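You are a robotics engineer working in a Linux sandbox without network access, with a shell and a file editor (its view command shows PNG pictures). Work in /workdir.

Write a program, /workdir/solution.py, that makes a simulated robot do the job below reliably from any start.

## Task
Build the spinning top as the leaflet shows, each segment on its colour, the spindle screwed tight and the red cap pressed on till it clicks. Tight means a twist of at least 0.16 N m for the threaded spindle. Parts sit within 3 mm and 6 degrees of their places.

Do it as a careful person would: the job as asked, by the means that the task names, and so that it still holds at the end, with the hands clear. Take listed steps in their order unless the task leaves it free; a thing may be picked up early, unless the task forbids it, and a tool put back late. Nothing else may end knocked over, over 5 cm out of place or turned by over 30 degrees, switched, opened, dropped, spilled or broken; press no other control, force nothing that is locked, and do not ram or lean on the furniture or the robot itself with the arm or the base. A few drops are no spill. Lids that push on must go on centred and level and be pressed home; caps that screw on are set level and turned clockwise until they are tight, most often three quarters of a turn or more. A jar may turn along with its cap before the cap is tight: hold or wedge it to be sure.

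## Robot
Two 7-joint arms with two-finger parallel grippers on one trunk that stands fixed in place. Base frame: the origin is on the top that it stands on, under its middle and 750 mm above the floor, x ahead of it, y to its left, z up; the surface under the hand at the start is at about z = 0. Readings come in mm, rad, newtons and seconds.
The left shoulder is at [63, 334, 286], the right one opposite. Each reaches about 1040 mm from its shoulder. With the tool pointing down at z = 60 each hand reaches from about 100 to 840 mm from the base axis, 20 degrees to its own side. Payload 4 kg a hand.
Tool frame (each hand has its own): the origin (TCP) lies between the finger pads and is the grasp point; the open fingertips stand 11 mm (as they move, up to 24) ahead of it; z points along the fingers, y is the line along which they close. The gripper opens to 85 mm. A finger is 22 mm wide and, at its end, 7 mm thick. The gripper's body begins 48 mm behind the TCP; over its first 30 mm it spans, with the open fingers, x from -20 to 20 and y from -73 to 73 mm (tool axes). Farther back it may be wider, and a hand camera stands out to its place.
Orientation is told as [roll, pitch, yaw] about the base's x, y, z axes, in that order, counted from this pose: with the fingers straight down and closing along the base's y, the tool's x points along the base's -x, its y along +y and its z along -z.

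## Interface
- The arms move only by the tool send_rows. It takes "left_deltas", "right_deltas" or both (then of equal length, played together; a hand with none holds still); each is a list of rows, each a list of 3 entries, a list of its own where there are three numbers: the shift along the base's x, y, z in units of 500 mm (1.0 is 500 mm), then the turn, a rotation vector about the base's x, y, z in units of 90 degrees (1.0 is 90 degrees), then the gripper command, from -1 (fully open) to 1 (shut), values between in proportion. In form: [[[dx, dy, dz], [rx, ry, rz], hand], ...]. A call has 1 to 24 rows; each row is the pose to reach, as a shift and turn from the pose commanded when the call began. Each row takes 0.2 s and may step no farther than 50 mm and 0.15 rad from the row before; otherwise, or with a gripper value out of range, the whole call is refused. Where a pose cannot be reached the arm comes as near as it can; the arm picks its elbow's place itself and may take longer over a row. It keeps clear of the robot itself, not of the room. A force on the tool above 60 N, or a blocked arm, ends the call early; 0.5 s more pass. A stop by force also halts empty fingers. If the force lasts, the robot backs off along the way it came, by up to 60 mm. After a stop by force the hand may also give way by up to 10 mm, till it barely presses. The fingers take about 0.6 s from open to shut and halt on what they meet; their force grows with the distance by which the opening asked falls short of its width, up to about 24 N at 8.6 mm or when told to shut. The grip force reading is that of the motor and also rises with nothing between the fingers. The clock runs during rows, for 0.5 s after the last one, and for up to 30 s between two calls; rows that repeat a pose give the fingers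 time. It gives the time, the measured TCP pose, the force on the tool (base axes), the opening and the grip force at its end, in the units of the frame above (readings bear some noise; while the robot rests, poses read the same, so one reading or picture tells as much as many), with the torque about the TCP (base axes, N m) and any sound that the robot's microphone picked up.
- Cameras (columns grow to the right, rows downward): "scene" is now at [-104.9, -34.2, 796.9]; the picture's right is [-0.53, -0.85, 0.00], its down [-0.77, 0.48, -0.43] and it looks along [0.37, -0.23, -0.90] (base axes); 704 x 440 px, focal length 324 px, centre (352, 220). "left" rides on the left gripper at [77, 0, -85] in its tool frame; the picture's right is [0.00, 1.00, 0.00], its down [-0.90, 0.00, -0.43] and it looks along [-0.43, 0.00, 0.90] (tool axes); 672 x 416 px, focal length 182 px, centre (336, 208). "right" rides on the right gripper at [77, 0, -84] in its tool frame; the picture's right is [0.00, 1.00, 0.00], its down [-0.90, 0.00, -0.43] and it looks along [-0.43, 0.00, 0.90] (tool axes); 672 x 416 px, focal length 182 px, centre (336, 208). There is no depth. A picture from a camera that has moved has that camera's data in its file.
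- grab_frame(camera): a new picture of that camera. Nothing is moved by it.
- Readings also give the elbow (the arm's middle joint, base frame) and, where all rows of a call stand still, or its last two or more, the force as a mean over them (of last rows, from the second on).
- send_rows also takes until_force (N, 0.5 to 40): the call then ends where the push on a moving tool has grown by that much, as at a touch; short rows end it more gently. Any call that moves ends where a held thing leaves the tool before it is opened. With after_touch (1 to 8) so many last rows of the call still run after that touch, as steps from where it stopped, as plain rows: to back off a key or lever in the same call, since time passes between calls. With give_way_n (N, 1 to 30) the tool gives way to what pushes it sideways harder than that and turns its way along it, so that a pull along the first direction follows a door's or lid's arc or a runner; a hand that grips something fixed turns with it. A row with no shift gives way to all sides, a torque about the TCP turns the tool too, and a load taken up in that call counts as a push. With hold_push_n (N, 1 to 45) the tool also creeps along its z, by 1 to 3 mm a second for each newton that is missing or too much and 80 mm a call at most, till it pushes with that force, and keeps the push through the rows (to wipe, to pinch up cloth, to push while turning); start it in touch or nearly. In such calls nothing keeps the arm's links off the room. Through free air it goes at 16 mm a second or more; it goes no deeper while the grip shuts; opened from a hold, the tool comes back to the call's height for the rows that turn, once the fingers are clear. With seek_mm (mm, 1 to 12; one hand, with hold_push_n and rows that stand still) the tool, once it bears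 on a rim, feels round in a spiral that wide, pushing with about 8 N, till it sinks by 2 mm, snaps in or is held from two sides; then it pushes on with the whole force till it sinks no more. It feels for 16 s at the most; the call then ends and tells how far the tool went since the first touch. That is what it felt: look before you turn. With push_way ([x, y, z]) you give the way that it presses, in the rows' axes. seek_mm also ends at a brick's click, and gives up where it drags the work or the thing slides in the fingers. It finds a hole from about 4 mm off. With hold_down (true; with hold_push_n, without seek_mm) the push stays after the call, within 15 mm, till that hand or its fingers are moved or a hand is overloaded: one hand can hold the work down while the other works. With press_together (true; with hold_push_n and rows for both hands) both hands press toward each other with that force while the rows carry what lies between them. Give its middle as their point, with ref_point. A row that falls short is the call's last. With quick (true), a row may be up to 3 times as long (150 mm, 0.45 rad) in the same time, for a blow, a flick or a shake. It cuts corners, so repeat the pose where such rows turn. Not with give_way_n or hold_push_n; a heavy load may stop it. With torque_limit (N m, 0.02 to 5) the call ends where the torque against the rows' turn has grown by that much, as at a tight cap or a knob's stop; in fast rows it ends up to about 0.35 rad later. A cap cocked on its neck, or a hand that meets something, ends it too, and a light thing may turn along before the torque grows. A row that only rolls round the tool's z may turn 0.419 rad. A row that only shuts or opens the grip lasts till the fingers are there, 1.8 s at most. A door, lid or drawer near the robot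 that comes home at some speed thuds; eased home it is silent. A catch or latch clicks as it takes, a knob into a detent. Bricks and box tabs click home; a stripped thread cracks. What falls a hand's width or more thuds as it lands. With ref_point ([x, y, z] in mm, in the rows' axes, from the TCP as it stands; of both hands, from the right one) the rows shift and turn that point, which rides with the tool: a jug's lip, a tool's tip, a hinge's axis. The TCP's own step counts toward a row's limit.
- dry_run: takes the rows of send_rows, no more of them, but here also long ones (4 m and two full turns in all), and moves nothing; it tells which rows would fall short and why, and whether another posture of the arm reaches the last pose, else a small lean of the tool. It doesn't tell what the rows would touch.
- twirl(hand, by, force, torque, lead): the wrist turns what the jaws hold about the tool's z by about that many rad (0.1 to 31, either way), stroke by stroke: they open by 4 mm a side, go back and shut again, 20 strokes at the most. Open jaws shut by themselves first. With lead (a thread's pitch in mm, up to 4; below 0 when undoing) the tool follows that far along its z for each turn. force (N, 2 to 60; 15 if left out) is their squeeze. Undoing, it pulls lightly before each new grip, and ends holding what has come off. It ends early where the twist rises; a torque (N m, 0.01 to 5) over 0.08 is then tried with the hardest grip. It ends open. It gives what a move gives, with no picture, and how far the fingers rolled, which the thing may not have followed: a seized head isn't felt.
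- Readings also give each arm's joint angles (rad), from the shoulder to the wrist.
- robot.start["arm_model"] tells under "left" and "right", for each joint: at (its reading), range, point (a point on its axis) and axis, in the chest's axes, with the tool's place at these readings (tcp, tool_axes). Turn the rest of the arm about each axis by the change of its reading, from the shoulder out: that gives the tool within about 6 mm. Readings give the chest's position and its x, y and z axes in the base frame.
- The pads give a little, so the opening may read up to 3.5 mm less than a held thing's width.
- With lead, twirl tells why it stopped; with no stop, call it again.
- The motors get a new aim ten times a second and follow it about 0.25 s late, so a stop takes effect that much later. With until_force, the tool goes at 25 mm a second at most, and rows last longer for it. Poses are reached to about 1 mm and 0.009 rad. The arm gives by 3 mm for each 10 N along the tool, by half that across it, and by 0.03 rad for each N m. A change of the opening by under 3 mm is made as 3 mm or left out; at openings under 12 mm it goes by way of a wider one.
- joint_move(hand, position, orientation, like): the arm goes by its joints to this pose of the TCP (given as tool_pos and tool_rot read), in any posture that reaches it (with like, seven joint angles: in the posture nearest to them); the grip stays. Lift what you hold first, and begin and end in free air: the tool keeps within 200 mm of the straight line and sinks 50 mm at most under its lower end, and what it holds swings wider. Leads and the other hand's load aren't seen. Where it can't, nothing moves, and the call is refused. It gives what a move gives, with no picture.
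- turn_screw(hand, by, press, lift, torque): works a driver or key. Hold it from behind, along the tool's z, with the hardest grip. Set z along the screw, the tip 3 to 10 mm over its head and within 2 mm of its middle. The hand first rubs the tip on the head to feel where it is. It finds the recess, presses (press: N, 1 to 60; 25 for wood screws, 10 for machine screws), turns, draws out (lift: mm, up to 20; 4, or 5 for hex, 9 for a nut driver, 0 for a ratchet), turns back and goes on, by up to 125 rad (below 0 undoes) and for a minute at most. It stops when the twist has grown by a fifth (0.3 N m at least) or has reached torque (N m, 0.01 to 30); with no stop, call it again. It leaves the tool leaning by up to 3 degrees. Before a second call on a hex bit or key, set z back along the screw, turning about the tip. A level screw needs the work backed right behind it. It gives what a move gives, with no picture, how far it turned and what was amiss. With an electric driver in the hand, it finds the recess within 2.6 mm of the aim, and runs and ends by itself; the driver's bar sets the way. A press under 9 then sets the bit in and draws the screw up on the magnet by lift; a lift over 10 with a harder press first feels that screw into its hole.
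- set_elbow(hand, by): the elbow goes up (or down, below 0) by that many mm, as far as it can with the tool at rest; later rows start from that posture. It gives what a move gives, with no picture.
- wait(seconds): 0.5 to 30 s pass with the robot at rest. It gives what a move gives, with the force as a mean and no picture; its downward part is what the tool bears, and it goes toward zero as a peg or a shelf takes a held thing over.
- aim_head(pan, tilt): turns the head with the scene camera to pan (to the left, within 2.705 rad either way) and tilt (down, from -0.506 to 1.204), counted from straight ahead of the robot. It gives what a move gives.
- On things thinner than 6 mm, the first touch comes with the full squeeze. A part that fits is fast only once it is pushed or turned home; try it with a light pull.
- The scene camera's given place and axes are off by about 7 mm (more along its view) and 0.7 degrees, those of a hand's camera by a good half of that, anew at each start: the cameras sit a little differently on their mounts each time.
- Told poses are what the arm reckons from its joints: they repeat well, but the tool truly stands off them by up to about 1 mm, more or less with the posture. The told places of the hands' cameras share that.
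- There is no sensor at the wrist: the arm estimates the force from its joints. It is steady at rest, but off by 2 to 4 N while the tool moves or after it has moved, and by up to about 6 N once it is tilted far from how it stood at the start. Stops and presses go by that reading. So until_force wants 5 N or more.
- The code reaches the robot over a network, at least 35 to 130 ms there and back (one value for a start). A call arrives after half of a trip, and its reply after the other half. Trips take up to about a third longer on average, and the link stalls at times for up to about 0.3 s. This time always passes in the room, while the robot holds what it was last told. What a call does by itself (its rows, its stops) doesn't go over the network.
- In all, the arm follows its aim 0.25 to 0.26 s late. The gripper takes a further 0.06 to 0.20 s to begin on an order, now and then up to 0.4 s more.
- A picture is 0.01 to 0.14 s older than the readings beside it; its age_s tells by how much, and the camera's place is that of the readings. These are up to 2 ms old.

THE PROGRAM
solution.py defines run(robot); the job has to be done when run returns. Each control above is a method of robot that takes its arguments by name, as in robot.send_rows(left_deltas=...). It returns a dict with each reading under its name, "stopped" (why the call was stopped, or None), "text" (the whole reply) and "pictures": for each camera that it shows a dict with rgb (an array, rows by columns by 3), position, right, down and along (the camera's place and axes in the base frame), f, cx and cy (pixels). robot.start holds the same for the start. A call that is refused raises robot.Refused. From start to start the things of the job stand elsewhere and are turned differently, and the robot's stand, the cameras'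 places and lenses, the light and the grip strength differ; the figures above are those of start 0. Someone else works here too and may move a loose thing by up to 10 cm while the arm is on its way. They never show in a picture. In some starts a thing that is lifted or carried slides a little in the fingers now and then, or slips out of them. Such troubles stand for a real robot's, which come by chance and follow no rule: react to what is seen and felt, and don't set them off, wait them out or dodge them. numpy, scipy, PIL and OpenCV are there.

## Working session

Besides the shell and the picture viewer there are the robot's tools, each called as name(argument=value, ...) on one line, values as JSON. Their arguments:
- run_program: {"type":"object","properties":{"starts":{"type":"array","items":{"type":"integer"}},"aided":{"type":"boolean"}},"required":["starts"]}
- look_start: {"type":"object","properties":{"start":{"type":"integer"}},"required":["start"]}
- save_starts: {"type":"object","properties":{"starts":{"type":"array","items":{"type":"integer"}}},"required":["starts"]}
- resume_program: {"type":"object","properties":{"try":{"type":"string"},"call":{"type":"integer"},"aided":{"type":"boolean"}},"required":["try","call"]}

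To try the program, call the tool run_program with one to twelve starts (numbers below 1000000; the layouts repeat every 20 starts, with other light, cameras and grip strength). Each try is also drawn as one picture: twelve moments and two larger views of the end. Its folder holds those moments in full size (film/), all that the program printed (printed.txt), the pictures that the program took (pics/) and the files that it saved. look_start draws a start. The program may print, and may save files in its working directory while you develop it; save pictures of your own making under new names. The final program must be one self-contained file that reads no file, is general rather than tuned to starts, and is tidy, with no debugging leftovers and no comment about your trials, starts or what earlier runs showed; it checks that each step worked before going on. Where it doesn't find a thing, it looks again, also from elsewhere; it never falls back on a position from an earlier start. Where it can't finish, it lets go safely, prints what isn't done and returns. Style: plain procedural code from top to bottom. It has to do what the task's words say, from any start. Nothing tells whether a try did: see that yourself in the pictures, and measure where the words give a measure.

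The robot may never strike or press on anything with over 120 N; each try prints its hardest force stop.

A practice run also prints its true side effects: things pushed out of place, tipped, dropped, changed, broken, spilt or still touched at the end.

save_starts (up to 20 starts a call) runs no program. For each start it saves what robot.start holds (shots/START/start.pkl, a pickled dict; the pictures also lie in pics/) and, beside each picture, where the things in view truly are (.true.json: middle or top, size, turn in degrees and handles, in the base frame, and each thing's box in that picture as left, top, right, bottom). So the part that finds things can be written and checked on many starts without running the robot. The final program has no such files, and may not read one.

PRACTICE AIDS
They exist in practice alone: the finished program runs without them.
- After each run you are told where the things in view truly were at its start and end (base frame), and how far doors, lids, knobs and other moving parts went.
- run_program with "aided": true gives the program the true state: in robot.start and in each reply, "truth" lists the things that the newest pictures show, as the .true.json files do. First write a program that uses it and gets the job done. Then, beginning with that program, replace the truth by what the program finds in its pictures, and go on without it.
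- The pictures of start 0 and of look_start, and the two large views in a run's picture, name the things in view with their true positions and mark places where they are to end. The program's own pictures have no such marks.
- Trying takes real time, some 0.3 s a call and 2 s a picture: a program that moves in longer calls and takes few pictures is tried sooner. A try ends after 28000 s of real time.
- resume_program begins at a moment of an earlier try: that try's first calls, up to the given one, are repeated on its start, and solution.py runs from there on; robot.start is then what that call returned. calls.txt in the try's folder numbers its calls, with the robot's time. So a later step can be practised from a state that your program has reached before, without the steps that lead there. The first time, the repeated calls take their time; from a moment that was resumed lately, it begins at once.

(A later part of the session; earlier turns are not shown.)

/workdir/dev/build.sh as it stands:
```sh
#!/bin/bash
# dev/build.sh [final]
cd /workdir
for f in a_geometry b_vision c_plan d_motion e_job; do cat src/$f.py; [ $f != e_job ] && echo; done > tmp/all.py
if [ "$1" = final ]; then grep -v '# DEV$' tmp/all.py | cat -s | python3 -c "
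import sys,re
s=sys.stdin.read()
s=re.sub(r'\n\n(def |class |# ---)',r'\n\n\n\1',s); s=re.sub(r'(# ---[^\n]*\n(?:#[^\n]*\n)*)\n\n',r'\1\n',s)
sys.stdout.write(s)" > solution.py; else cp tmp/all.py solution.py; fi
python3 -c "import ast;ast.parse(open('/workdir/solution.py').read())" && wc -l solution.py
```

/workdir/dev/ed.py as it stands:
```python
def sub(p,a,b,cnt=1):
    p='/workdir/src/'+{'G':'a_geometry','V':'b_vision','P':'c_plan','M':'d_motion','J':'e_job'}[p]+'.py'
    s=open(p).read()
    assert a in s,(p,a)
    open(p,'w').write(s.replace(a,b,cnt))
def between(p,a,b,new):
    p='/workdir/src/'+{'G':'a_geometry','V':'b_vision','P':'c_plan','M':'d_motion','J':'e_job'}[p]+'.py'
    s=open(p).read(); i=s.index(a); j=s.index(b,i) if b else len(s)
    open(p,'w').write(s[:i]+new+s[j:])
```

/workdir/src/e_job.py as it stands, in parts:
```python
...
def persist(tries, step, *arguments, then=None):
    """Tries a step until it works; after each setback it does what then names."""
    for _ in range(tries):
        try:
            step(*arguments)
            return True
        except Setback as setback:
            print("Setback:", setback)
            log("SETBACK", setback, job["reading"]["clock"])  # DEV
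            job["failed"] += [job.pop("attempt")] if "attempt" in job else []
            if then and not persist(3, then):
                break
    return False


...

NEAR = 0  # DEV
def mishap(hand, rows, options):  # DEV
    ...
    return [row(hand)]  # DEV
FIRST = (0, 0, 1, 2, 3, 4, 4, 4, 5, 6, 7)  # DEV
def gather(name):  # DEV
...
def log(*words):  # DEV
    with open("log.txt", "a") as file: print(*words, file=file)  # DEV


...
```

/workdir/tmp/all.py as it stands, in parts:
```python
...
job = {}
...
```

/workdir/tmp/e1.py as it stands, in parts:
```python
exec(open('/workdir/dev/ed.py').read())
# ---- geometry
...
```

```bash
cd /workdir; cut -c1-260 runs/036_start309/log.txt | head -50
```

```text
calibrated left [ 0.09 -4.02  0.65] [-0.34  0.15  0.06] [293.29   9.86   0.02] -90.13 0.93 165.7
calibrated right [ 0.27  1.87 -1.63] [ 0.11 -0.05 -0.01] [293.64  10.4   -0.01] -89.95 0.94 200.8
search ('ballast', 'red', 'yellow', 'blue', 'lid', 'spindle', 'sleeve', 'cap') {'lid': [164.0, -131.0], 'sleeve': [362.0, -270.0], 'spindle': [315.0, -143.0], 'blue': [491.0, 252.0], 'cap': [307.0, -258.0], 'yellow': [306.0, 251.0], 'ballast': [156.0, 76.0], '
search ['ballast'] {'lid': [164.0, -131.0], 'blue': [491.0, 245.0], 'sleeve': [358.0, -266.0], 'spindle': [313.0, -142.0], 'yellow': [311.0, 248.0], 'cap': [304.0, -253.0], 'red': [200.0, 59.0], 'ballast': [158.0, 77.0]}
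plan ballast right 135 0 fit [157.97, 76.86, 34.4, 2.36, 0.0]
  measure ballast 1 [([149.75, 89.11, 21.16], -57, 123, 0.49), ([144.96, 74.02, 21.16], 40, 123, 0.47)] 216.2 ('TRUE', [157.0, 76.0, 18.0], -66.0, 17)
plan ballast right 0 -15 -15 [149.41, 89.63, 31.23, -1.0, -0.26]
  measure ballast 1 [([153.7, 79.42, 21.16], -35, 123, 0.78), ([153.85, 84.98, 21.16], -50, 123, 0.72)] 226.3 ('TRUE', [157.0, 76.0, 18.0], -66.0, 17)
  closer [0.27 1.29] 0.4 ('TRUE', [157.0, 76.0, 18.0], -66.0, 17)
  dry right hand would fall short: row 19 (row 19: the arm would meet the robot's body; short by 0.0 mm and 0.105 rad; another posture of the arm reaches the last pose) [153.    80.6  105.    -0.61  -0.26] [153.19  79.77  31.23   2.54   0.26] [-1.347, -0.658, 
  dry right hand would fall short: row 19 (row 19: the arm would meet the robot's body; short by 0.0 mm and 0.105 rad; another posture of the arm reaches the last pose) [153.    80.6  105.    -0.61  -0.26] [153.19  79.77  31.23   2.54   0.26] [-1.347, -0.658, 
  dry right hand would fall short: row 19 (row 19: the arm would meet the robot's body; short by 0.0 mm and 0.105 rad; another posture of the arm reaches the last pose) [153.    80.6  110.    -0.61  -0.26] [153.19  79.77  31.23   2.54   0.26] [-1.347, -0.658, 
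  dry right hand would fall short: row 19 (row 19: the arm would meet the robot's body; short by 0.0 mm and 0.105 rad; another posture of the arm reaches the last pose) [153.    80.6  110.    -0.61  -0.26] [153.19  79.77  31.23   2.54   0.26] [-1.347, -0.658, 
  dry right hand would fall short: row 19 (row 19: the arm would meet the robot's body; short by 0.0 mm and 0.105 rad; another posture of the arm reaches the last pose) [153.    80.6  132.5   -0.61  -0.26] [153.19  79.77  31.23   2.54   0.26] [-1.347, -0.658, 
  no travel right [153.    80.6  105.    -0.61  -0.26] [153.19  79.77 101.23   2.54   0.26] [45.15 41.47]
plan ballast right 180 0 0 [155.77, 77.99, 29.14, 2.54, 0.0]
  measure ballast 1 [([164.09, 73.24, 21.16], -211, 123, 0.45)] 245.0 ('TRUE', [157.0, 76.0, 18.0], -66.0, 17)
plan ballast right 180 -35 65 [154.74, 78.9, 31.43, 5.74, -0.62]
  measure ballast 1 [] 260.7 ('TRUE', [157.0, 76.0, 18.0], -66.0, 17)
SETBACK the ballast is not where it was seen 260.7
  away [array([155.  ,  79.3 , 100.9 ,  -0.55,  -0.61])] 260.7
  rests [('t weight', [157.0, 76.0, 18.0], -66.0, 17)]
search ['ballast'] {'lid': [164.0, -131.0], 'spindle': [315.0, -141.0], 'blue': [491.0, 245.0], 'sleeve': [358.0, -265.0], 'yellow': [311.0, 248.0], 'cap': [304.0, -253.0], 'red': [201.0, 59.0], 'ballast': [158.0, 70.0]}
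  measure ballast 3 [] 304.1 ('TRUE', [157.0, 76.0, 18.0], -66.0, 17)
  anyhow ballast [(1.37, 0.57, 18), (1.35, 0.55, 18), (1.15, 0.45, 139), (1.15, 0.44, 139)] [157.26  76.81  19.37] ('TRUE', [157.0, 76.0, 18.0], -66.0, 17)
plan ballast left 0 -17 -35 [159.06, 74.16, 44.88, 2.17, -0.3]
  gripped 18.9 39.0 [ 0.7 -1.   2.5]
  held [11.62  0.07 35.77] 0.23 ('TRUE', [0.1, -0.0, 1.4], 17, -41.9)
  aside [305.6  142.86  36.05   3.4   -0.61]
  hold 18.9 0.77 0.81 [0.4 0.  0.6] [0. 0. 0.] 344.0 ('TRUE', [0.7, -0.2, 0.8], 1, -40.2) 
  down [ 0.1  -0.26  1.05] [-0.7  2.5 -0.6] True
  measure ballast 3 [([295.41, 139.75, 0.0], 0, 0, 0.67), ([295.43, 139.75, 0.0], 0, 0, 0.67)] 380.5 ('TRUE', [295.0, 140.0, 13.0], 5.0, 0)
plan ballast right 195 0 fit [295.41, 139.75, 34.4, 4.19, 0.0]
  measure ballast 1 [([295.52, 139.2, 0.0], 45, 0, 1.25), ([295.53, 139.2, 0.0], 0, 0, 1.24)] 390.1 ('TRUE', [295.0, 140.0, 13.0], 5.0, 0)
  closer [ 0.38 -0.01] 0.9 ('TRUE', [295.0, 140.0, 13.0], 5.0, 0)
  gripped 18.9 38.8 [ 0.6 -0.9  0.4]
  held [-0.31  0.33 34.8 ] 0.62 ('TRUE', [0.4, -1.1, 0.0], 0, -40.1)
  hold 18.9 0.56 0.57 [ 0.  -0.   0.2] [0. 0. 0.] 401.3 ('TRUE', [-0.1, -1.5, -0.1], 0, -40.1) 
  body [ 0.57 -0.36] 0.1 0.97
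  over [-0.08  0.23 69.41] 403.1
  down [294.23   9.87  55.  ] [-0.8 -0.3  4.4] None 18.9 408.4
  steel [np.float64(0.95)]
search ['red'] {'lid': [164.0, -131.0], 'red': [194.0, 63.0], 'blue': [491.0, 245.0], 'spindle': [314.0, -141.0], 'sleeve': [358.0, -266.0], 'yellow': [311.0, 248.0], 'cap': [304.0, -253.0]}
plan red right 17 0 fit [193.72, 62.68, 34.0, -1.23, 0.0]
  measure red 1 [([191.77, 62.76, 0.0], -84, 0, 1.25), ([191.81, 62.77, 0.0], -84, 0, 1.25)] 431.6 ('TRUE', [191.0, 58.0, 10.0], -84.0, 0)
  closer [ 0.07 -0.1 ] 0.87 ('TRUE', [191.0, 58.0, 10.0], -84.0, 0)
  gripped 11.9 39.1 [0.5 0.3 0.8]
  held [ 0.2   0.43 34.5 ] 0.81 ('TRUE', [0.1, -1.2, 0.0], 0, -0.6)
  hold 11.9 0.95 0.94 [ 0.   0.1 -0.6] [-0. -0.  0.] 442.4 ('TRUE', [0.6, -1.0, 0.2], 0, -0.2) 
  body [0.52 0.05] -0.1 0.93
```

```bash
cd /workdir; python3 - <<'EOF'
exec(open('/workdir/dev/ed.py').read())
sub('J','''            job["failed"] += [job.pop("attempt")] if "attempt" in job else []
''','''            if "attempt" in job:
                job["unsure"].add(job["attempt"][0])
                job["failed"].append(job.pop("attempt"))
''')
sub('J','NEAR = 0  # DEV','NEAR = 1  # DEV')
sub('J','FIRST = (0, 0, 1, 2, 3, 4, 4, 4, 5, 6, 7)','FIRST = (0,)')
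EOF
dev/build.sh; cat > dev/ev.sh <<'EOF'
#!/bin/bash
# ev.sh run : events of a try
grep -E "^plan|HOOK|SETBACK|anyhow|push|rests|gripped" /workdir/runs/$1/log.txt | sed 's/np.float64//g' | cut -c1-${2:-200}
EOF
chmod +x dev/ev.sh
```

```text
2049 solution.py
```

run_program(starts=[0,1,2,3,4,5,6,7], aided=true)

```text
start 0: the program ran to its end; ended at 2052 s after 1238 calls; force stops 0; side effects: none; picture: runs/037_start0/film.png
truly, at the start (base frame, mm): ballast weight middle [348.0, -49.0, 13.0], turned 8.0 degrees; colour segment middle [109.0, 35.0, 10.0], turned 129.0 degrees; colour segment middle [283.0, 63.0, 10.0], turned 38.0 degrees; colour segment middle [93.0, -158.0, 10.0], turned 132.0 degrees; dome lid middle [347.0, -358.0, 18.0], turned 121.0 degrees; grip sleeve middle [179.0, -634.0, 19.0], turned -9.0 degrees; threaded spindle middle [487.0, -425.0, 10.0], turned -148.0 degrees; end cap middle [239.0, -639.0, 11.0], turned 13.0 degrees; leaflet middle [550.0, -91.0, 133.0], turned -88.0 degrees; spinning top body middle [293.0, -190.0, 62.0], turned -90.0 degrees
truly, at the end (base frame, mm): ballast weight middle [293.0, -190.0, 68.0], turned 130.0 degrees; colour segment middle [294.0, -220.0, 74.0], turned -90.0 degrees; colour segment middle [319.0, -175.0, 74.0], turned 30.0 degrees; colour segment middle [267.0, -175.0, 74.0], turned 150.0 degrees; dome lid middle [293.0, -190.0, 86.0], turned -150.0 degrees; grip sleeve middle [293.0, -190.0, 139.0], turned 153.0 degrees; threaded spindle middle [293.0, -190.0, 137.0], turned 65.0 degrees; end cap middle [293.0, -190.0, 172.0], turned -170.0 degrees
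Setback: the ballast slipped out of the fingers
Setback: the red slipped out of the fingers
Setback: the yellow slipped out of the fingers
Setback: the lid slipped out of the fingers
Setback: the spindle's nut is not between the fingers
Setback: the sleeve slipped out of the fingers
Setback: the cap is not where it was seen
Setback: the cap slipped out of the fingers
The top is built.

start 1: the program ran to its end; ended at 934 s after 542 calls; force stops 0; side effects: none; picture: runs/037_start1/film.png
truly, at the start (base frame, mm): ballast weight middle [259.0, 285.0, 13.0], turned -94.0 degrees; colour segment middle [343.0, 124.0, 10.0], turned 68.0 degrees; colour segment middle [353.0, 206.0, 10.0], turned 100.0 degrees; colour segment middle [79.0, 75.0, 10.0], turned 80.0 degrees; dome lid middle [249.0, -194.0, 18.0], turned -48.0 degrees; grip sleeve middle [186.0, 37.0, 19.0], turned -27.0 degrees; threaded spindle middle [419.0, -372.0, 10.0], turned -29.0 degrees; end cap middle [186.0, -395.0, 11.0], turned -60.0 degrees; leaflet middle [550.0, -47.0, 133.0], turned -85.0 degrees; spinning top body middle [293.0, -40.0, 62.0], turned -90.0 degrees
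truly, at the end (base frame, mm): ballast weight middle [292.0, -40.0, 68.0], turned -57.0 degrees; colour segment middle [309.0, -22.0, 71.0], turned 44.0 degrees; colour segment middle [353.0, 206.0, 10.0], turned 100.0 degrees; colour segment middle [79.0, 75.0, 10.0], turned 80.0 degrees; dome lid middle [249.0, -194.0, 18.0], turned -48.0 degrees; grip sleeve middle [186.0, 37.0, 19.0], turned -27.0 degrees; threaded spindle middle [419.0, -372.0, 10.0], turned -29.0 degrees; end cap middle [186.0, -395.0, 11.0], turned -60.0 degrees; wafer cone middle [387.0, -782.0, 49.0], turned -90.0 degrees; wafer rim middle [277.0, -765.0, 9.0], turned -98.0 degrees
Setback: the ballast slipped out of the fingers
Setback: the red slipped out of the fingers
Setback: the red is not in the grip
Setback: the red is not in the grip
Setback: the red is not in the grip
Setback: the red is not in the grip
Setback: the red is not in the grip
Setback: the red is not in the grip
Setback: the red is not in the grip
Setback: the red is not in the grip
Setback: the red is not in the grip
Setback: the red is not in the grip
Setback: the red is not in the grip
Not done: red, yellow, blue, lid, spindle, sleeve, cap

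start 2: the program ran to its end; ended at 1438 s after 995 calls; force stops 0; side effects: none; picture: runs/037_start2/film.png
truly, at the start (base frame, mm): ballast weight middle [387.0, 185.0, 13.0], turned -157.0 degrees; colour segment middle [422.0, 286.0, 10.0], turned 49.0 degrees; colour segment middle [185.0, 346.0, 10.0], turned -138.0 degrees; colour segment middle [62.0, 122.0, 10.0], turned -140.0 degrees; dome lid middle [338.0, -146.0, 18.0], turned -53.0 degrees; grip sleeve middle [284.0, 114.0, 19.0], turned 17.0 degrees; threaded spindle middle [106.0, -106.0, 10.0], turned 26.0 degrees; end cap middle [366.0, -344.0, 11.0], turned 107.0 degrees; spinning top body middle [293.0, 10.0, 62.0], turned -90.0 degrees; leaflet middle [537.0, -25.0, 133.0], turned -90.0 degrees
truly, at the end (base frame, mm): ballast weight middle [300.0, 31.0, 75.0], turned -10.0 degrees; colour segment middle [422.0, 286.0, 10.0], turned 49.0 degrees; colour segment middle [185.0, 346.0, 10.0], turned -138.0 degrees; colour segment middle [62.0, 122.0, 10.0], turned -140.0 degrees; dome lid middle [338.0, -146.0, 18.0], turned -53.0 degrees; grip sleeve middle [284.0, 114.0, 19.0], turned 17.0 degrees; threaded spindle middle [106.0, -106.0, 10.0], turned 26.0 degrees; end cap middle [366.0, -344.0, 11.0], turned 107.0 degrees; wafer cone middle [387.0, -732.0, 49.0], turned -90.0 degrees; wafer rim middle [277.0, -715.0, 9.0], turned -98.0 degrees; wafer cone middle [387.0, -800.0, 49.0], turned -90.0 degrees
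Setback: the ballast slipped out of the fingers
Setback: the ballast is not where it was seen
Setback: the ballast is not to be seen
Setback: the ballast is not where it was seen
Setback: the ballast is not to be seen
Setback: the ballast is not where it was seen
Setback: the ballast is not to be seen
Setback: the ballast is not where it was seen
Setback: the ballast is not where it was seen
Setback: the ballast is not to be seen
Setback: the ballast is not where it was seen
Setback: the ballast is not to be seen
Not done: ballast, red, yellow, blue, lid, spindle, sleeve, cap

start 3: the program ran to its end; ended at 1669 s after 1077 calls; force stops 0; side effects: none; picture: runs/037_start3/film.png
truly, at the start (base frame, mm): ballast weight middle [324.0, 330.0, 13.0], turned -86.0 degrees; colour segment middle [137.0, 471.0, 10.0], turned 44.0 degrees; colour segment middle [187.0, 141.0, 10.0], turned 20.0 degrees; colour segment middle [315.0, 244.0, 10.0], turned -23.0 degrees; dome lid middle [306.0, -64.0, 18.0], turned -68.0 degrees; grip sleeve middle [237.0, -177.0, 19.0], turned -92.0 degrees; threaded spindle middle [180.0, -20.0, 10.0], turned -165.0 degrees; end cap middle [171.0, -276.0, 11.0], turned 59.0 degrees; spinning top body middle [293.0, 110.0, 62.0], turned -90.0 degrees; leaflet middle [574.0, 147.0, 133.0], turned -86.0 degrees
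truly, at the end (base frame, mm): ballast weight middle [293.0, 110.0, 68.0], turned 156.0 degrees; colour segment middle [293.0, 80.0, 74.0], turned -90.0 degrees; colour segment middle [319.0, 125.0, 74.0], turned 30.0 degrees; colour segment middle [267.0, 125.0, 74.0], turned 150.0 degrees; dome lid middle [417.0, 1.0, 18.0], turned -81.0 degrees; grip sleeve middle [237.0, -177.0, 19.0], turned -92.0 degrees; threaded spindle middle [180.0, -20.0, 10.0], turned -165.0 degrees; end cap middle [171.0, -276.0, 11.0], turned 59.0 degrees; wafer cone middle [387.0, -632.0, 49.0], turned -90.0 degrees; wafer rim middle [277.0, -615.0, 9.0], turned -98.0 degrees; wafer cone middle [387.0, -700.0, 49.0], turned -90.0 degrees; wooden cone stand middle [387.0, -700.0, 33.0], turned -90.0 degrees; wafer cone middle [387.0, -768.0, 49.0], turned -90.0 degrees
Setback: the ballast slipped out of the fingers
Setback: the red slipped out of the fingers
Setback: the yellow slipped out of the fingers
Setback: the lid slipped out of the fingers
Setback: the lid is not where it was seen
Setback: the lid is not where it was seen
Setback: the lid is not where it was seen
Setback: the lid is not where it was seen
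Setback: the lid is not where it was seen
Setback: the lid is not where it was seen
Setback: the lid is not where it was seen
Setback: the lid is not where it was seen
Setback: the lid is not where it was seen
Setback: the lid does not stay in its place
Setback: the lid does not stay in its place
Not done: lid, spindle, sleeve, cap

start 4: the program ran to its end; ended at 1885 s after 1193 calls; force stops 0; side effects: none; picture: runs/037_start4/film.png
truly, at the start (base frame, mm): ballast weight middle [326.0, 278.0, 13.0], turned 11.0 degrees; colour segment middle [412.0, 384.0, 10.0], turned 122.0 degrees; colour segment middle [192.0, 333.0, 10.0], turned 115.0 degrees; colour segment middle [125.0, 121.0, 10.0], turned -114.0 degrees; dome lid middle [250.0, -51.0, 18.0], turned 117.0 degrees; grip sleeve middle [274.0, -170.0, 19.0], turned -9.0 degrees; threaded spindle middle [302.0, -301.0, 10.0], turned -143.0 degrees; end cap middle [347.0, -227.0, 11.0], turned -62.0 degrees; leaflet middle [518.0, 49.0, 133.0], turned -77.0 degrees; spinning top body middle [243.0, 110.0, 62.0], turned -90.0 degrees
truly, at the end (base frame, mm): ballast weight middle [244.0, 110.0, 68.0], turned 108.0 degrees; colour segment middle [243.0, 80.0, 74.0], turned -90.0 degrees; colour segment middle [270.0, 125.0, 74.0], turned 30.0 degrees; colour segment middle [217.0, 124.0, 74.0], turned 149.0 degrees; dome lid middle [370.0, 91.0, 18.0], turned 165.0 degrees; grip sleeve middle [274.0, -170.0, 19.0], turned -9.0 degrees; threaded spindle middle [302.0, -301.0, 10.0], turned -143.0 degrees; end cap middle [347.0, -227.0, 11.0], turned -62.0 degrees; wafer cone middle [337.0, -632.0, 49.0], turned -90.0 degrees; wafer cone middle [337.0, -700.0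, 49.0], turned -90.0 degrees; wafer rim middle [227.0, -615.0, 9.0], turned -98.0 degrees; wooden cone stand middle [337.0, -700.0, 33.0], turned -90.0 degrees; wafer cone middle [337.0, -768.0, 49.0], turned -90.0 degrees
Setback: the ballast slipped out of the fingers
Setback: no way to grip the ballast was found
Setback: the red slipped out of the fingers
Setback: the yellow slipped out of the fingers
Setback: the lid slipped out of the fingers
Setback: the lid is not where it was seen
Setback: the lid is not where it was seen
Setback: the lid does not stay in its place
Setback: the lid does not stay in its place
Setback: no way to grip the lid was found
Setback: the lid is not where it was seen
Setback: the lid is not where it was seen
Setback: the lid does not stay in its place
Setback: the lid is not where it was seen
Setback: the lid is not where it was seen
Setback: the lid is not where it was seen
Not done: lid, spindle, sleeve, cap

start 5: the program ran to its end; ended at 3047 s after 1926 calls; force stops 0; side effects: none; picture: runs/037_start5/film.png
truly, at the start (base frame, mm): ballast weight middle [379.0, 275.0, 13.0], turned -48.0 degrees; colour segment middle [249.0, 312.0, 10.0], turned -143.0 degrees; colour segment middle [405.0, 391.0, 10.0], turned -120.0 degrees; colour segment middle [263.0, 455.0, 10.0], turned -52.0 degrees; dome lid middle [373.0, -48.0, 18.0], turned -18.0 degrees; grip sleeve middle [246.0, -148.0, 19.0], turned -13.0 degrees; threaded spindle middle [160.0, 68.0, 10.0], turned -56.0 degrees; end cap middle [364.0, -172.0, 11.0], turned 160.0 degrees; spinning top body middle [293.0, 110.0, 62.0], turned -90.0 degrees; leaflet middle [576.0, 101.0, 133.0], turned -93.0 degrees
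truly, at the end (base frame, mm): colour segment middle [293.0, 80.0, 74.0], turned -90.0 degrees; colour segment middle [318.0, 125.0, 74.0], turned 30.0 degrees; colour segment middle [267.0, 124.0, 74.0], turned 149.0 degrees; dome lid middle [293.0, 110.0, 86.0], turned 150.0 degrees; grip sleeve middle [320.0, 52.0, 24.0], turned -105.0 degrees; threaded spindle middle [293.0, 110.0, 137.0], turned -143.0 degrees; end cap middle [364.0, -172.0, 11.0], turned 160.0 degrees; wafer cone middle [387.0, -632.0, 49.0], turned -90.0 degrees; wafer rim middle [277.0, -615.0, 9.0], turned -98.0 degrees; wafer cone middle [387.0, -700.0, 49.0], turned -90.0 degrees; wooden cone stand middle [387.0, -700.0, 33.0], turned -90.0 degrees; wafer cone middle [387.0, -768.0, 49.0], turned -90.0 degrees
Setback: the ballast slipped out of the fingers
Setback: the red slipped out of the fingers
Setback: no way to grip the red was found
Setback: no way to grip the red was found
Setback: the red is not where it was seen
Setback: the red is not to be seen
Setback: no way to grip the red was found
Setback: the red is not where it was seen
Setback: the lid slipped out of the fingers
Setback: the lid slipped out of the fingers
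Setback: the spindle slipped out of the fingers
Setback: no way to grip the spindle was found
Setback: no way to grip the spindle was found
Setback: the sleeve slipped out of the fingers
Setback: the sleeve is not where it was seen
Setback: the sleeve is not to be seen
Setback: the sleeve is not where it was seen
Setback: the sleeve is not to be seen
Setback: no way to grip the sleeve was found
Setback: no way to grip the sleeve was found
Setback: the sleeve is not where it was seen
Setback: the sleeve is not to be seen
Setback: the sleeve is not where it was seen
Setback: the sleeve is not to be seen
Setback: no way to grip the sleeve was found
Not done: sleeve, cap

start 6: the program ran to its end; ended at 1803 s after 1056 calls; force stops 0; side effects: none; picture: runs/037_start6/film.png
truly, at the start (base frame, mm): ballast weight middle [170.0, 300.0, 13.0], turned 121.0 degrees; colour segment middle [329.0, 473.0, 10.0], turned 143.0 degrees; colour segment middle [95.0, 197.0, 10.0], turned -172.0 degrees; colour segment middle [298.0, 255.0, 10.0], turned 95.0 degrees; dome lid middle [528.0, -287.0, 18.0], turned -90.0 degrees; grip sleeve middle [325.0, -168.0, 19.0], turned -144.0 degrees; threaded spindle middle [219.0, -21.0, 10.0], turned 111.0 degrees; end cap middle [246.0, -141.0, 11.0], turned -32.0 degrees; leaflet middle [518.0, 162.0, 133.0], turned -79.0 degrees; spinning top body middle [293.0, 60.0, 62.0], turned -90.0 degrees
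truly, at the end (base frame, mm): ballast weight middle [293.0, 59.0, 68.0], turned 118.0 degrees; colour segment middle [293.0, 30.0, 74.0], turned -90.0 degrees; colour segment middle [318.0, 75.0, 74.0], turned 30.0 degrees; colour segment middle [267.0, 74.0, 74.0], turned 149.0 degrees; dome lid middle [293.0, 60.0, 86.0], turned 150.0 degrees; grip sleeve middle [293.0, 60.0, 139.0], turned -23.0 degrees; threaded spindle middle [293.0, 60.0, 137.0], turned 13.0 degrees; end cap middle [293.0, 60.0, 172.0], turned 87.0 degrees; wafer cone middle [387.0, -682.0, 49.0], turned -90.0 degrees; wafer rim middle [277.0, -665.0, 9.0], turned -98.0 degrees; wafer cone middle [387.0, -750.0, 49.0], turned -90.0 degrees; wooden cone stand middle [387.0, -750.0, 33.0], turned -90.0 degrees; wafer cone middle [387.0, -818.0, 49.0], turned -90.0 degrees
Setback: the ballast slipped out of the fingers
Setback: the red slipped out of the fingers
Setback: the yellow slipped out of the fingers
Setback: the blue slipped out of the fingers
Setback: the lid slipped out of the fingers
Setback: the lid slipped out of the fingers
Setback: the spindle slipped out of the fingers
Setback: the sleeve slipped out of the fingers
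Setback: the cap slipped out of the fingers
The top is built.

start 7: the program ran to its end; ended at 2304 s after 2825 calls; force stops 0; side effects: none; picture: runs/037_start7/film.png
truly, at the start (base frame, mm): ballast weight middle [273.0, 209.0, 13.0], turned -172.0 degrees; colour segment middle [173.0, 201.0, 10.0], turned -148.0 degrees; colour segment middle [275.0, 311.0, 10.0], turned 57.0 degrees; colour segment middle [225.0, 419.0, 10.0], turned 60.0 degrees; dome lid middle [129.0, -113.0, 18.0], turned 115.0 degrees; grip sleeve middle [257.0, -250.0, 19.0], turned 111.0 degrees; threaded spindle middle [346.0, -83.0, 10.0], turned -22.0 degrees; end cap middle [148.0, -309.0, 11.0], turned 69.0 degrees; leaflet middle [516.0, 62.0, 133.0], turned -89.0 degrees; spinning top body middle [243.0, 60.0, 62.0], turned -90.0 degrees
truly, at the end (base frame, mm): colour segment middle [243.0, 30.0, 74.0], turned -92.0 degrees; colour segment middle [270.0, 73.0, 74.0], turned 28.0 degrees; colour segment middle [218.0, 75.0, 74.0], turned 148.0 degrees; dome lid middle [243.0, 60.0, 86.0], turned -92.0 degrees; grip sleeve middle [242.0, 61.0, 139.0], turned 39.0 degrees; threaded spindle middle [243.0, 60.0, 137.0], turned 8.0 degrees; end cap middle [150.0, -283.0, 13.0], turned 13.0 degrees; wafer cone middle [337.0, -682.0, 49.0], turned -90.0 degrees; wafer cone middle [337.0, -750.0, 49.0], turned -90.0 degrees; wafer rim middle [227.0, -665.0, 9.0], turned -98.0 degrees; wooden cone stand middle [337.0, -750.0, 33.0], turned -90.0 degrees; wafer cone middle [337.0, -818.0, 49.0], turned -90.0 degrees
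Setback: the red slipped out of the fingers
Setback: the lid slipped out of the fingers
Setback: the spindle slipped out of the fingers
Setback: the sleeve slipped out of the fingers
Setback: the cap slipped out of the fingers
Setback: no way to grip the cap was found
Setback: there is no free spot for the cap
Setback: there is no free spot for the cap
Setback: there is no free spot for the cap
Setback: there is no free spot for the cap
Setback: there is no free spot for the cap
Setback: there is no free spot for the cap
Not done: cap
```

```bash
cd /workdir; dev/ev.sh 037_start1 | head -32; echo ----; dev/ev.sh 037_start2 | head -16; echo ---; grep -A40 "HOOK lid" runs/037_start3/log.txt | cut -c1-230 | grep -v "dry\|away"
```

```text
plan ballast right 0 0 fit [258.56, 281.93, 34.4, 0.0, 0.0]
plan ballast right 120 0 fit [258.56, 284.3, 34.4, 2.09, 0.0]
plan ballast left 30 0 fit [315.41, 326.01, 34.4, 0.52, 0.0]
  gripped 18.9 27.0 [ 1.9 -1.6  1.7]
  HOOK ballast 52.0
SETBACK the ballast slipped out of the fingers 158.7
  rests [('t weight', [256.0, 114.0, 13.0], -104.0, 0)]
  anyhow ballast [(0.51, 0.37, 112), (0.44, 0.31, 112), (0.43, 0.29, 117), (0.35, 0.22, 16)] [254.13 -27.82  50.95] ('TRUE', [256.0, 114.0, 13.0], -104.0, 0)
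plan ballast right 180 0 fit [256.12, 114.24, 34.4, 3.14, 0.0]
  gripped 18.9 26.9 [-1.3 -0.1  1. ]
plan red left 180 0 fit [342.72, 119.04, 34.0, 4.54, 0.0]
  gripped 11.9 26.2 [ 0.6 -0.5  0.4]
  HOOK red 47.0
SETBACK the red slipped out of the fingers 307.8
  rests [(' segment', [310.0, -23.0, 71.0], 50.0, 152), (' segment', [353.0, 206.0, 10.0], 100.0, 0), (' segment', [79.0, 75.0, 10.0], 80.0, 0)]
  anyhow red [(1.44, 0.57, 27), (1.41, 0.53, 19), (1.37, 0.53, 159), (1.34, 0.5, 161)] [311.05 -22.37  83.17] ('TRUE', [310.0, -23.0, 71.0], 50.0, 152)
plan red right 180 8 35 [314.93, -17.27, 108.93, 4.06, 0.14]
  gripped 0.0 20.7 [-0.7 -0.9  1.5]
SETBACK the red is not in the grip 365.2
  rests [(' segment', [310.0, -23.0, 71.0], 50.0, 152), (' segment', [353.0, 206.0, 10.0], 100.0, 0), (' segment', [79.0, 75.0, 10.0], 80.0, 0)]
  anyhow red [(1.48, 0.57, 21), (1.43, 0.53, 19), (1.39, 0.54, 156), (1.36, 0.5, 163)] [310.78 -22.72  82.7 ] ('TRUE', [310.0, -23.0, 71.0], 50.0, 152)
plan red left 0 -14 -35 [312.99, -19.66, 108.97, 0.94, -0.24]
  gripped 0.0 20.2 [ 1.  -2.6  2.1]
SETBACK the red is not in the grip 409.0
  rests [(' segment', [310.0, -23.0, 71.0], 50.0, 152), (' segment', [353.0, 206.0, 10.0], 100.0, 0), (' segment', [79.0, 75.0, 10.0], 80.0, 0)]
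  anyhow red [(1.38, 0.5, 17), (1.37, 0.49, 15), (1.35, 0.48, 15), (1.28, 0.46, 164)] [310.35 -22.74  82.59] ('TRUE', [310.0, -23.0, 71.0], 50.0, 152)
plan red left 165 18 35 [311.36, -21.38, 109.06, 3.84, 0.32]
  gripped 0.0 16.3 [0.4 0.8 5.9]
SETBACK the red is not in the grip 467.5
  rests [(' segment', [309.0, -24.0, 71.0], 48.0, 151), (' segment', [353.0, 206.0, 10.0], 100.0, 0), (' segment', [79.0, 75.0, 10.0], 80.0, 0)]
  anyhow red [(1.49, 0.59, 25), (1.38, 0.49, 15), (1.37, 0.48, 14), (1.33, 0.48, 163)] [311.63 -24.58  82.9 ] ('TRUE', [309.0, -24.0, 71.0], 48.0, 151)
plan red right 0 -15 -40 [314.64, -22.54, 109.12, 0.6, -0.27]
----
plan ballast left 15 0 fit [386.55, 184.98, 34.4, 0.21, 0.0]
  gripped 18.7 40.8 [ 1.6 -0.6  1.1]
  HOOK ballast 0.0
SETBACK the ballast slipped out of the fingers 120.3
  rests [('t weight', [300.0, 31.0, 75.0], -10.0, 99)]
  anyhow ballast [(0.64, 0.34, 94), (0.54, 0.24, 79), (0.54, 0.24, 77), (0.51, 0.21, 76)] [286.58  27.26  76.67] ('TRUE', [300.0, 31.0, 75.0], -10.0, 99)
  anyhow ballast [(0.38, 0.35, 81), (0.35, 0.29, 129), (0.34, 0.28, 128), (0.3, 0.33, 52)] [23.65 24.29 18.26] ('TRUE', [300.0, 31.0, 75.0], -10.0, 99)
SETBACK the ballast is not where it was seen 243.8
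  rests [('t weight', [300.0, 31.0, 75.0], -10.0, 99)]
  anyhow ballast [(0.57, 0.25, 75), (0.57, 0.25, 74), (0.53, 0.21, 77), (0.52, 0.2, 76)] [294.89  32.64  76.95] ('TRUE', [300.0, 31.0, 75.0], -10.0, 99)
SETBACK the ballast is not to be seen 357.7
  rests [('t weight', [300.0, 31.0, 75.0], -10.0, 99)]
  anyhow ballast [(0.62, 0.29, 97), (0.61, 0.27, 101), (0.56, 0.23, 74), (0.55, 0.22, 76)] [286.28  27.41  74.62] ('TRUE', [300.0, 31.0, 75.0], -10.0, 99)
  anyhow ballast [(0.45, 0.35, 137), (0.43, 0.33, 136), (0.34, 0.32, 73), (0.33, 0.33, 74)] [40.73 14.59 29.57] ('TRUE', [300.0, 31.0, 75.0], -10.0, 99)
SETBACK the ballast is not where it was seen 469.5
  rests [('t weight', [300.0, 31.0, 75.0], -10.0, 99)]
---
  HOOK lid 78.0
SETBACK the lid slipped out of the fingers 687.7
  rests [('dome lid', [417.0, 1.0, 18.0], -81.0, 180)]
  after [ 0.96  0.61 68.  ] 0.21 ('TRUE', [417.0, 1.0, 18.0], -81.0, 180)
  anyhow lid [(0.37, 0.37, 89), (0.29, 0.29, 85)] [297.88 123.88  90.68] ('TRUE', [417.0, 1.0, 18.0], -81.0, 180)
search ['lid'] {'lid': [405.0, 2.0], 'spindle': [209.0, -42.0], 'sleeve': [243.0, -179.0], 'cap': [178.0, -277.0]}
  measure lid 3 [] 759.9 ('TRUE', [417.0, 1.0, 18.0], -81.0, 180)
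  anyhow lid [(1.77, 0.88, 3), (1.73, 0.84, 6)] [417.53   1.94  -0.96] ('TRUE', [417.0, 1.0, 18.0], -81.0, 180)
plan lid right 120 0 fit [417.9, 2.69, 47.11, 1.74, 0.0]
  measure lid 1 [([419.95, -6.71, 0.0], -20, 0, 0.71)] 777.5 ('TRUE', [417.0, 1.0, 18.0], -81.0, 180)
  closer [ 0.67 -2.27] 0.2 ('TRUE', [417.0, 1.0, 18.0], -81.0, 180)
plan lid right 180 0 fit [419.95, -6.71, 47.11, 2.79, 0.0]
  measure lid 1 [([425.41, -1.75, 0.0], -20, 0, 0.7)] 785.5 ('TRUE', [417.0, 1.0, 18.0], -81.0, 180)
  closer [1.79 0.28] 0.24 ('TRUE', [417.0, 1.0, 18.0], -81.0, 180)
plan lid right 240 0 fit [425.41, -1.75, 47.11, 3.84, 0.0]
  measure lid 1 [([364.48, 52.29, 0.0], -4, 0, 0.72)] 793.9 ('TRUE', [417.0, 1.0, 18.0], -81.0, 180)
plan lid left 120 0 fit [364.48, 52.29, 47.11, 2.02, 0.0]
  measure lid 1 [] 809.9 ('TRUE', [417.0, 1.0, 18.0], -81.0, 180)
SETBACK the lid is not where it was seen 809.9
  rests [('dome lid', [417.0, 1.0, 18.0], -81.0, 180)]
search ['lid'] {'lid': [405.0, 2.0], 'spindle': [210.0, -42.0], 'sleeve': [243.0, -179.0], 'cap': [178.0, -277.0]}
  measure lid 3 [] 840.2 ('TRUE', [417.0, 1.0, 18.0], -81.0, 180)
  anyhow lid [(1.82, 0.91, 4), (1.8, 0.9, 2)] [417.57   2.02  -0.62] ('TRUE', [417.0, 1.0, 18.0], -81.0, 180)
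plan lid right 240 0 fit [418.07, 3.04, 47.11, 3.84, 0.0]
  measure lid 1 [([363.74, 53.41, 0.0], -9, 0, 0.74), ([422.76, 6.75, 0.0], -21, 0, 0.72)] 860.8 ('TRUE', [417.0, 1.0, 18.0], -81.0, 180)
plan lid left 180 0 fit [363.74, 53.41, 47.11, 2.98, 0.0]
  measure lid 1 [] 876.9 ('TRUE', [417.0, 1.0, 18.0], -81.0, 180)
SETBACK the lid is not where it was seen 876.9
  rests [('dome lid', [417.0, 1.0, 18.0], -81.0, 180)]
search ['lid'] {'lid': [405.0, 2.0], 'spindle': [209.0, -42.0], 'sleeve': [243.0, -179.0], 'cap': [178.0, -277.0]}
  measure lid 3 [] 908.5 ('TRUE', [417.0, 1.0, 18.0], -81.0, 180)
  anyhow lid [(1.86, 0.96, 1), (1.84, 0.94, 2)] [417.27   1.67  -0.53] ('TRUE', [417.0, 1.0, 18.0], -81.0, 180)
plan lid right 240 0 fit [417.3, 2.04, 47.11, 3.82, 0.0]
  measure lid 1 [([423.86, 6.13, 0.0], 0, 0, 0.74)] 929.9 ('TRUE', [417.0, 1.0, 18.0], -81.0, 180)
  closer [-0.61  2.48] 0.12 ('TRUE', [417.0, 1.0, 18.0], -81.0, 180)
plan lid right 300 0 fit [423.86, 6.13, 47.11, 5.23, 0.0]
  measure lid 1 [([414.32, 7.03, 0.0], -21, 0, 0.71)] 936.8 ('TRUE', [417.0, 1.0, 18.0], -81.0, 180)
  closer [ 0.02 -1.41] 0.24 ('TRUE', [417.0, 1.0, 18.0], -81.0, 180)
```

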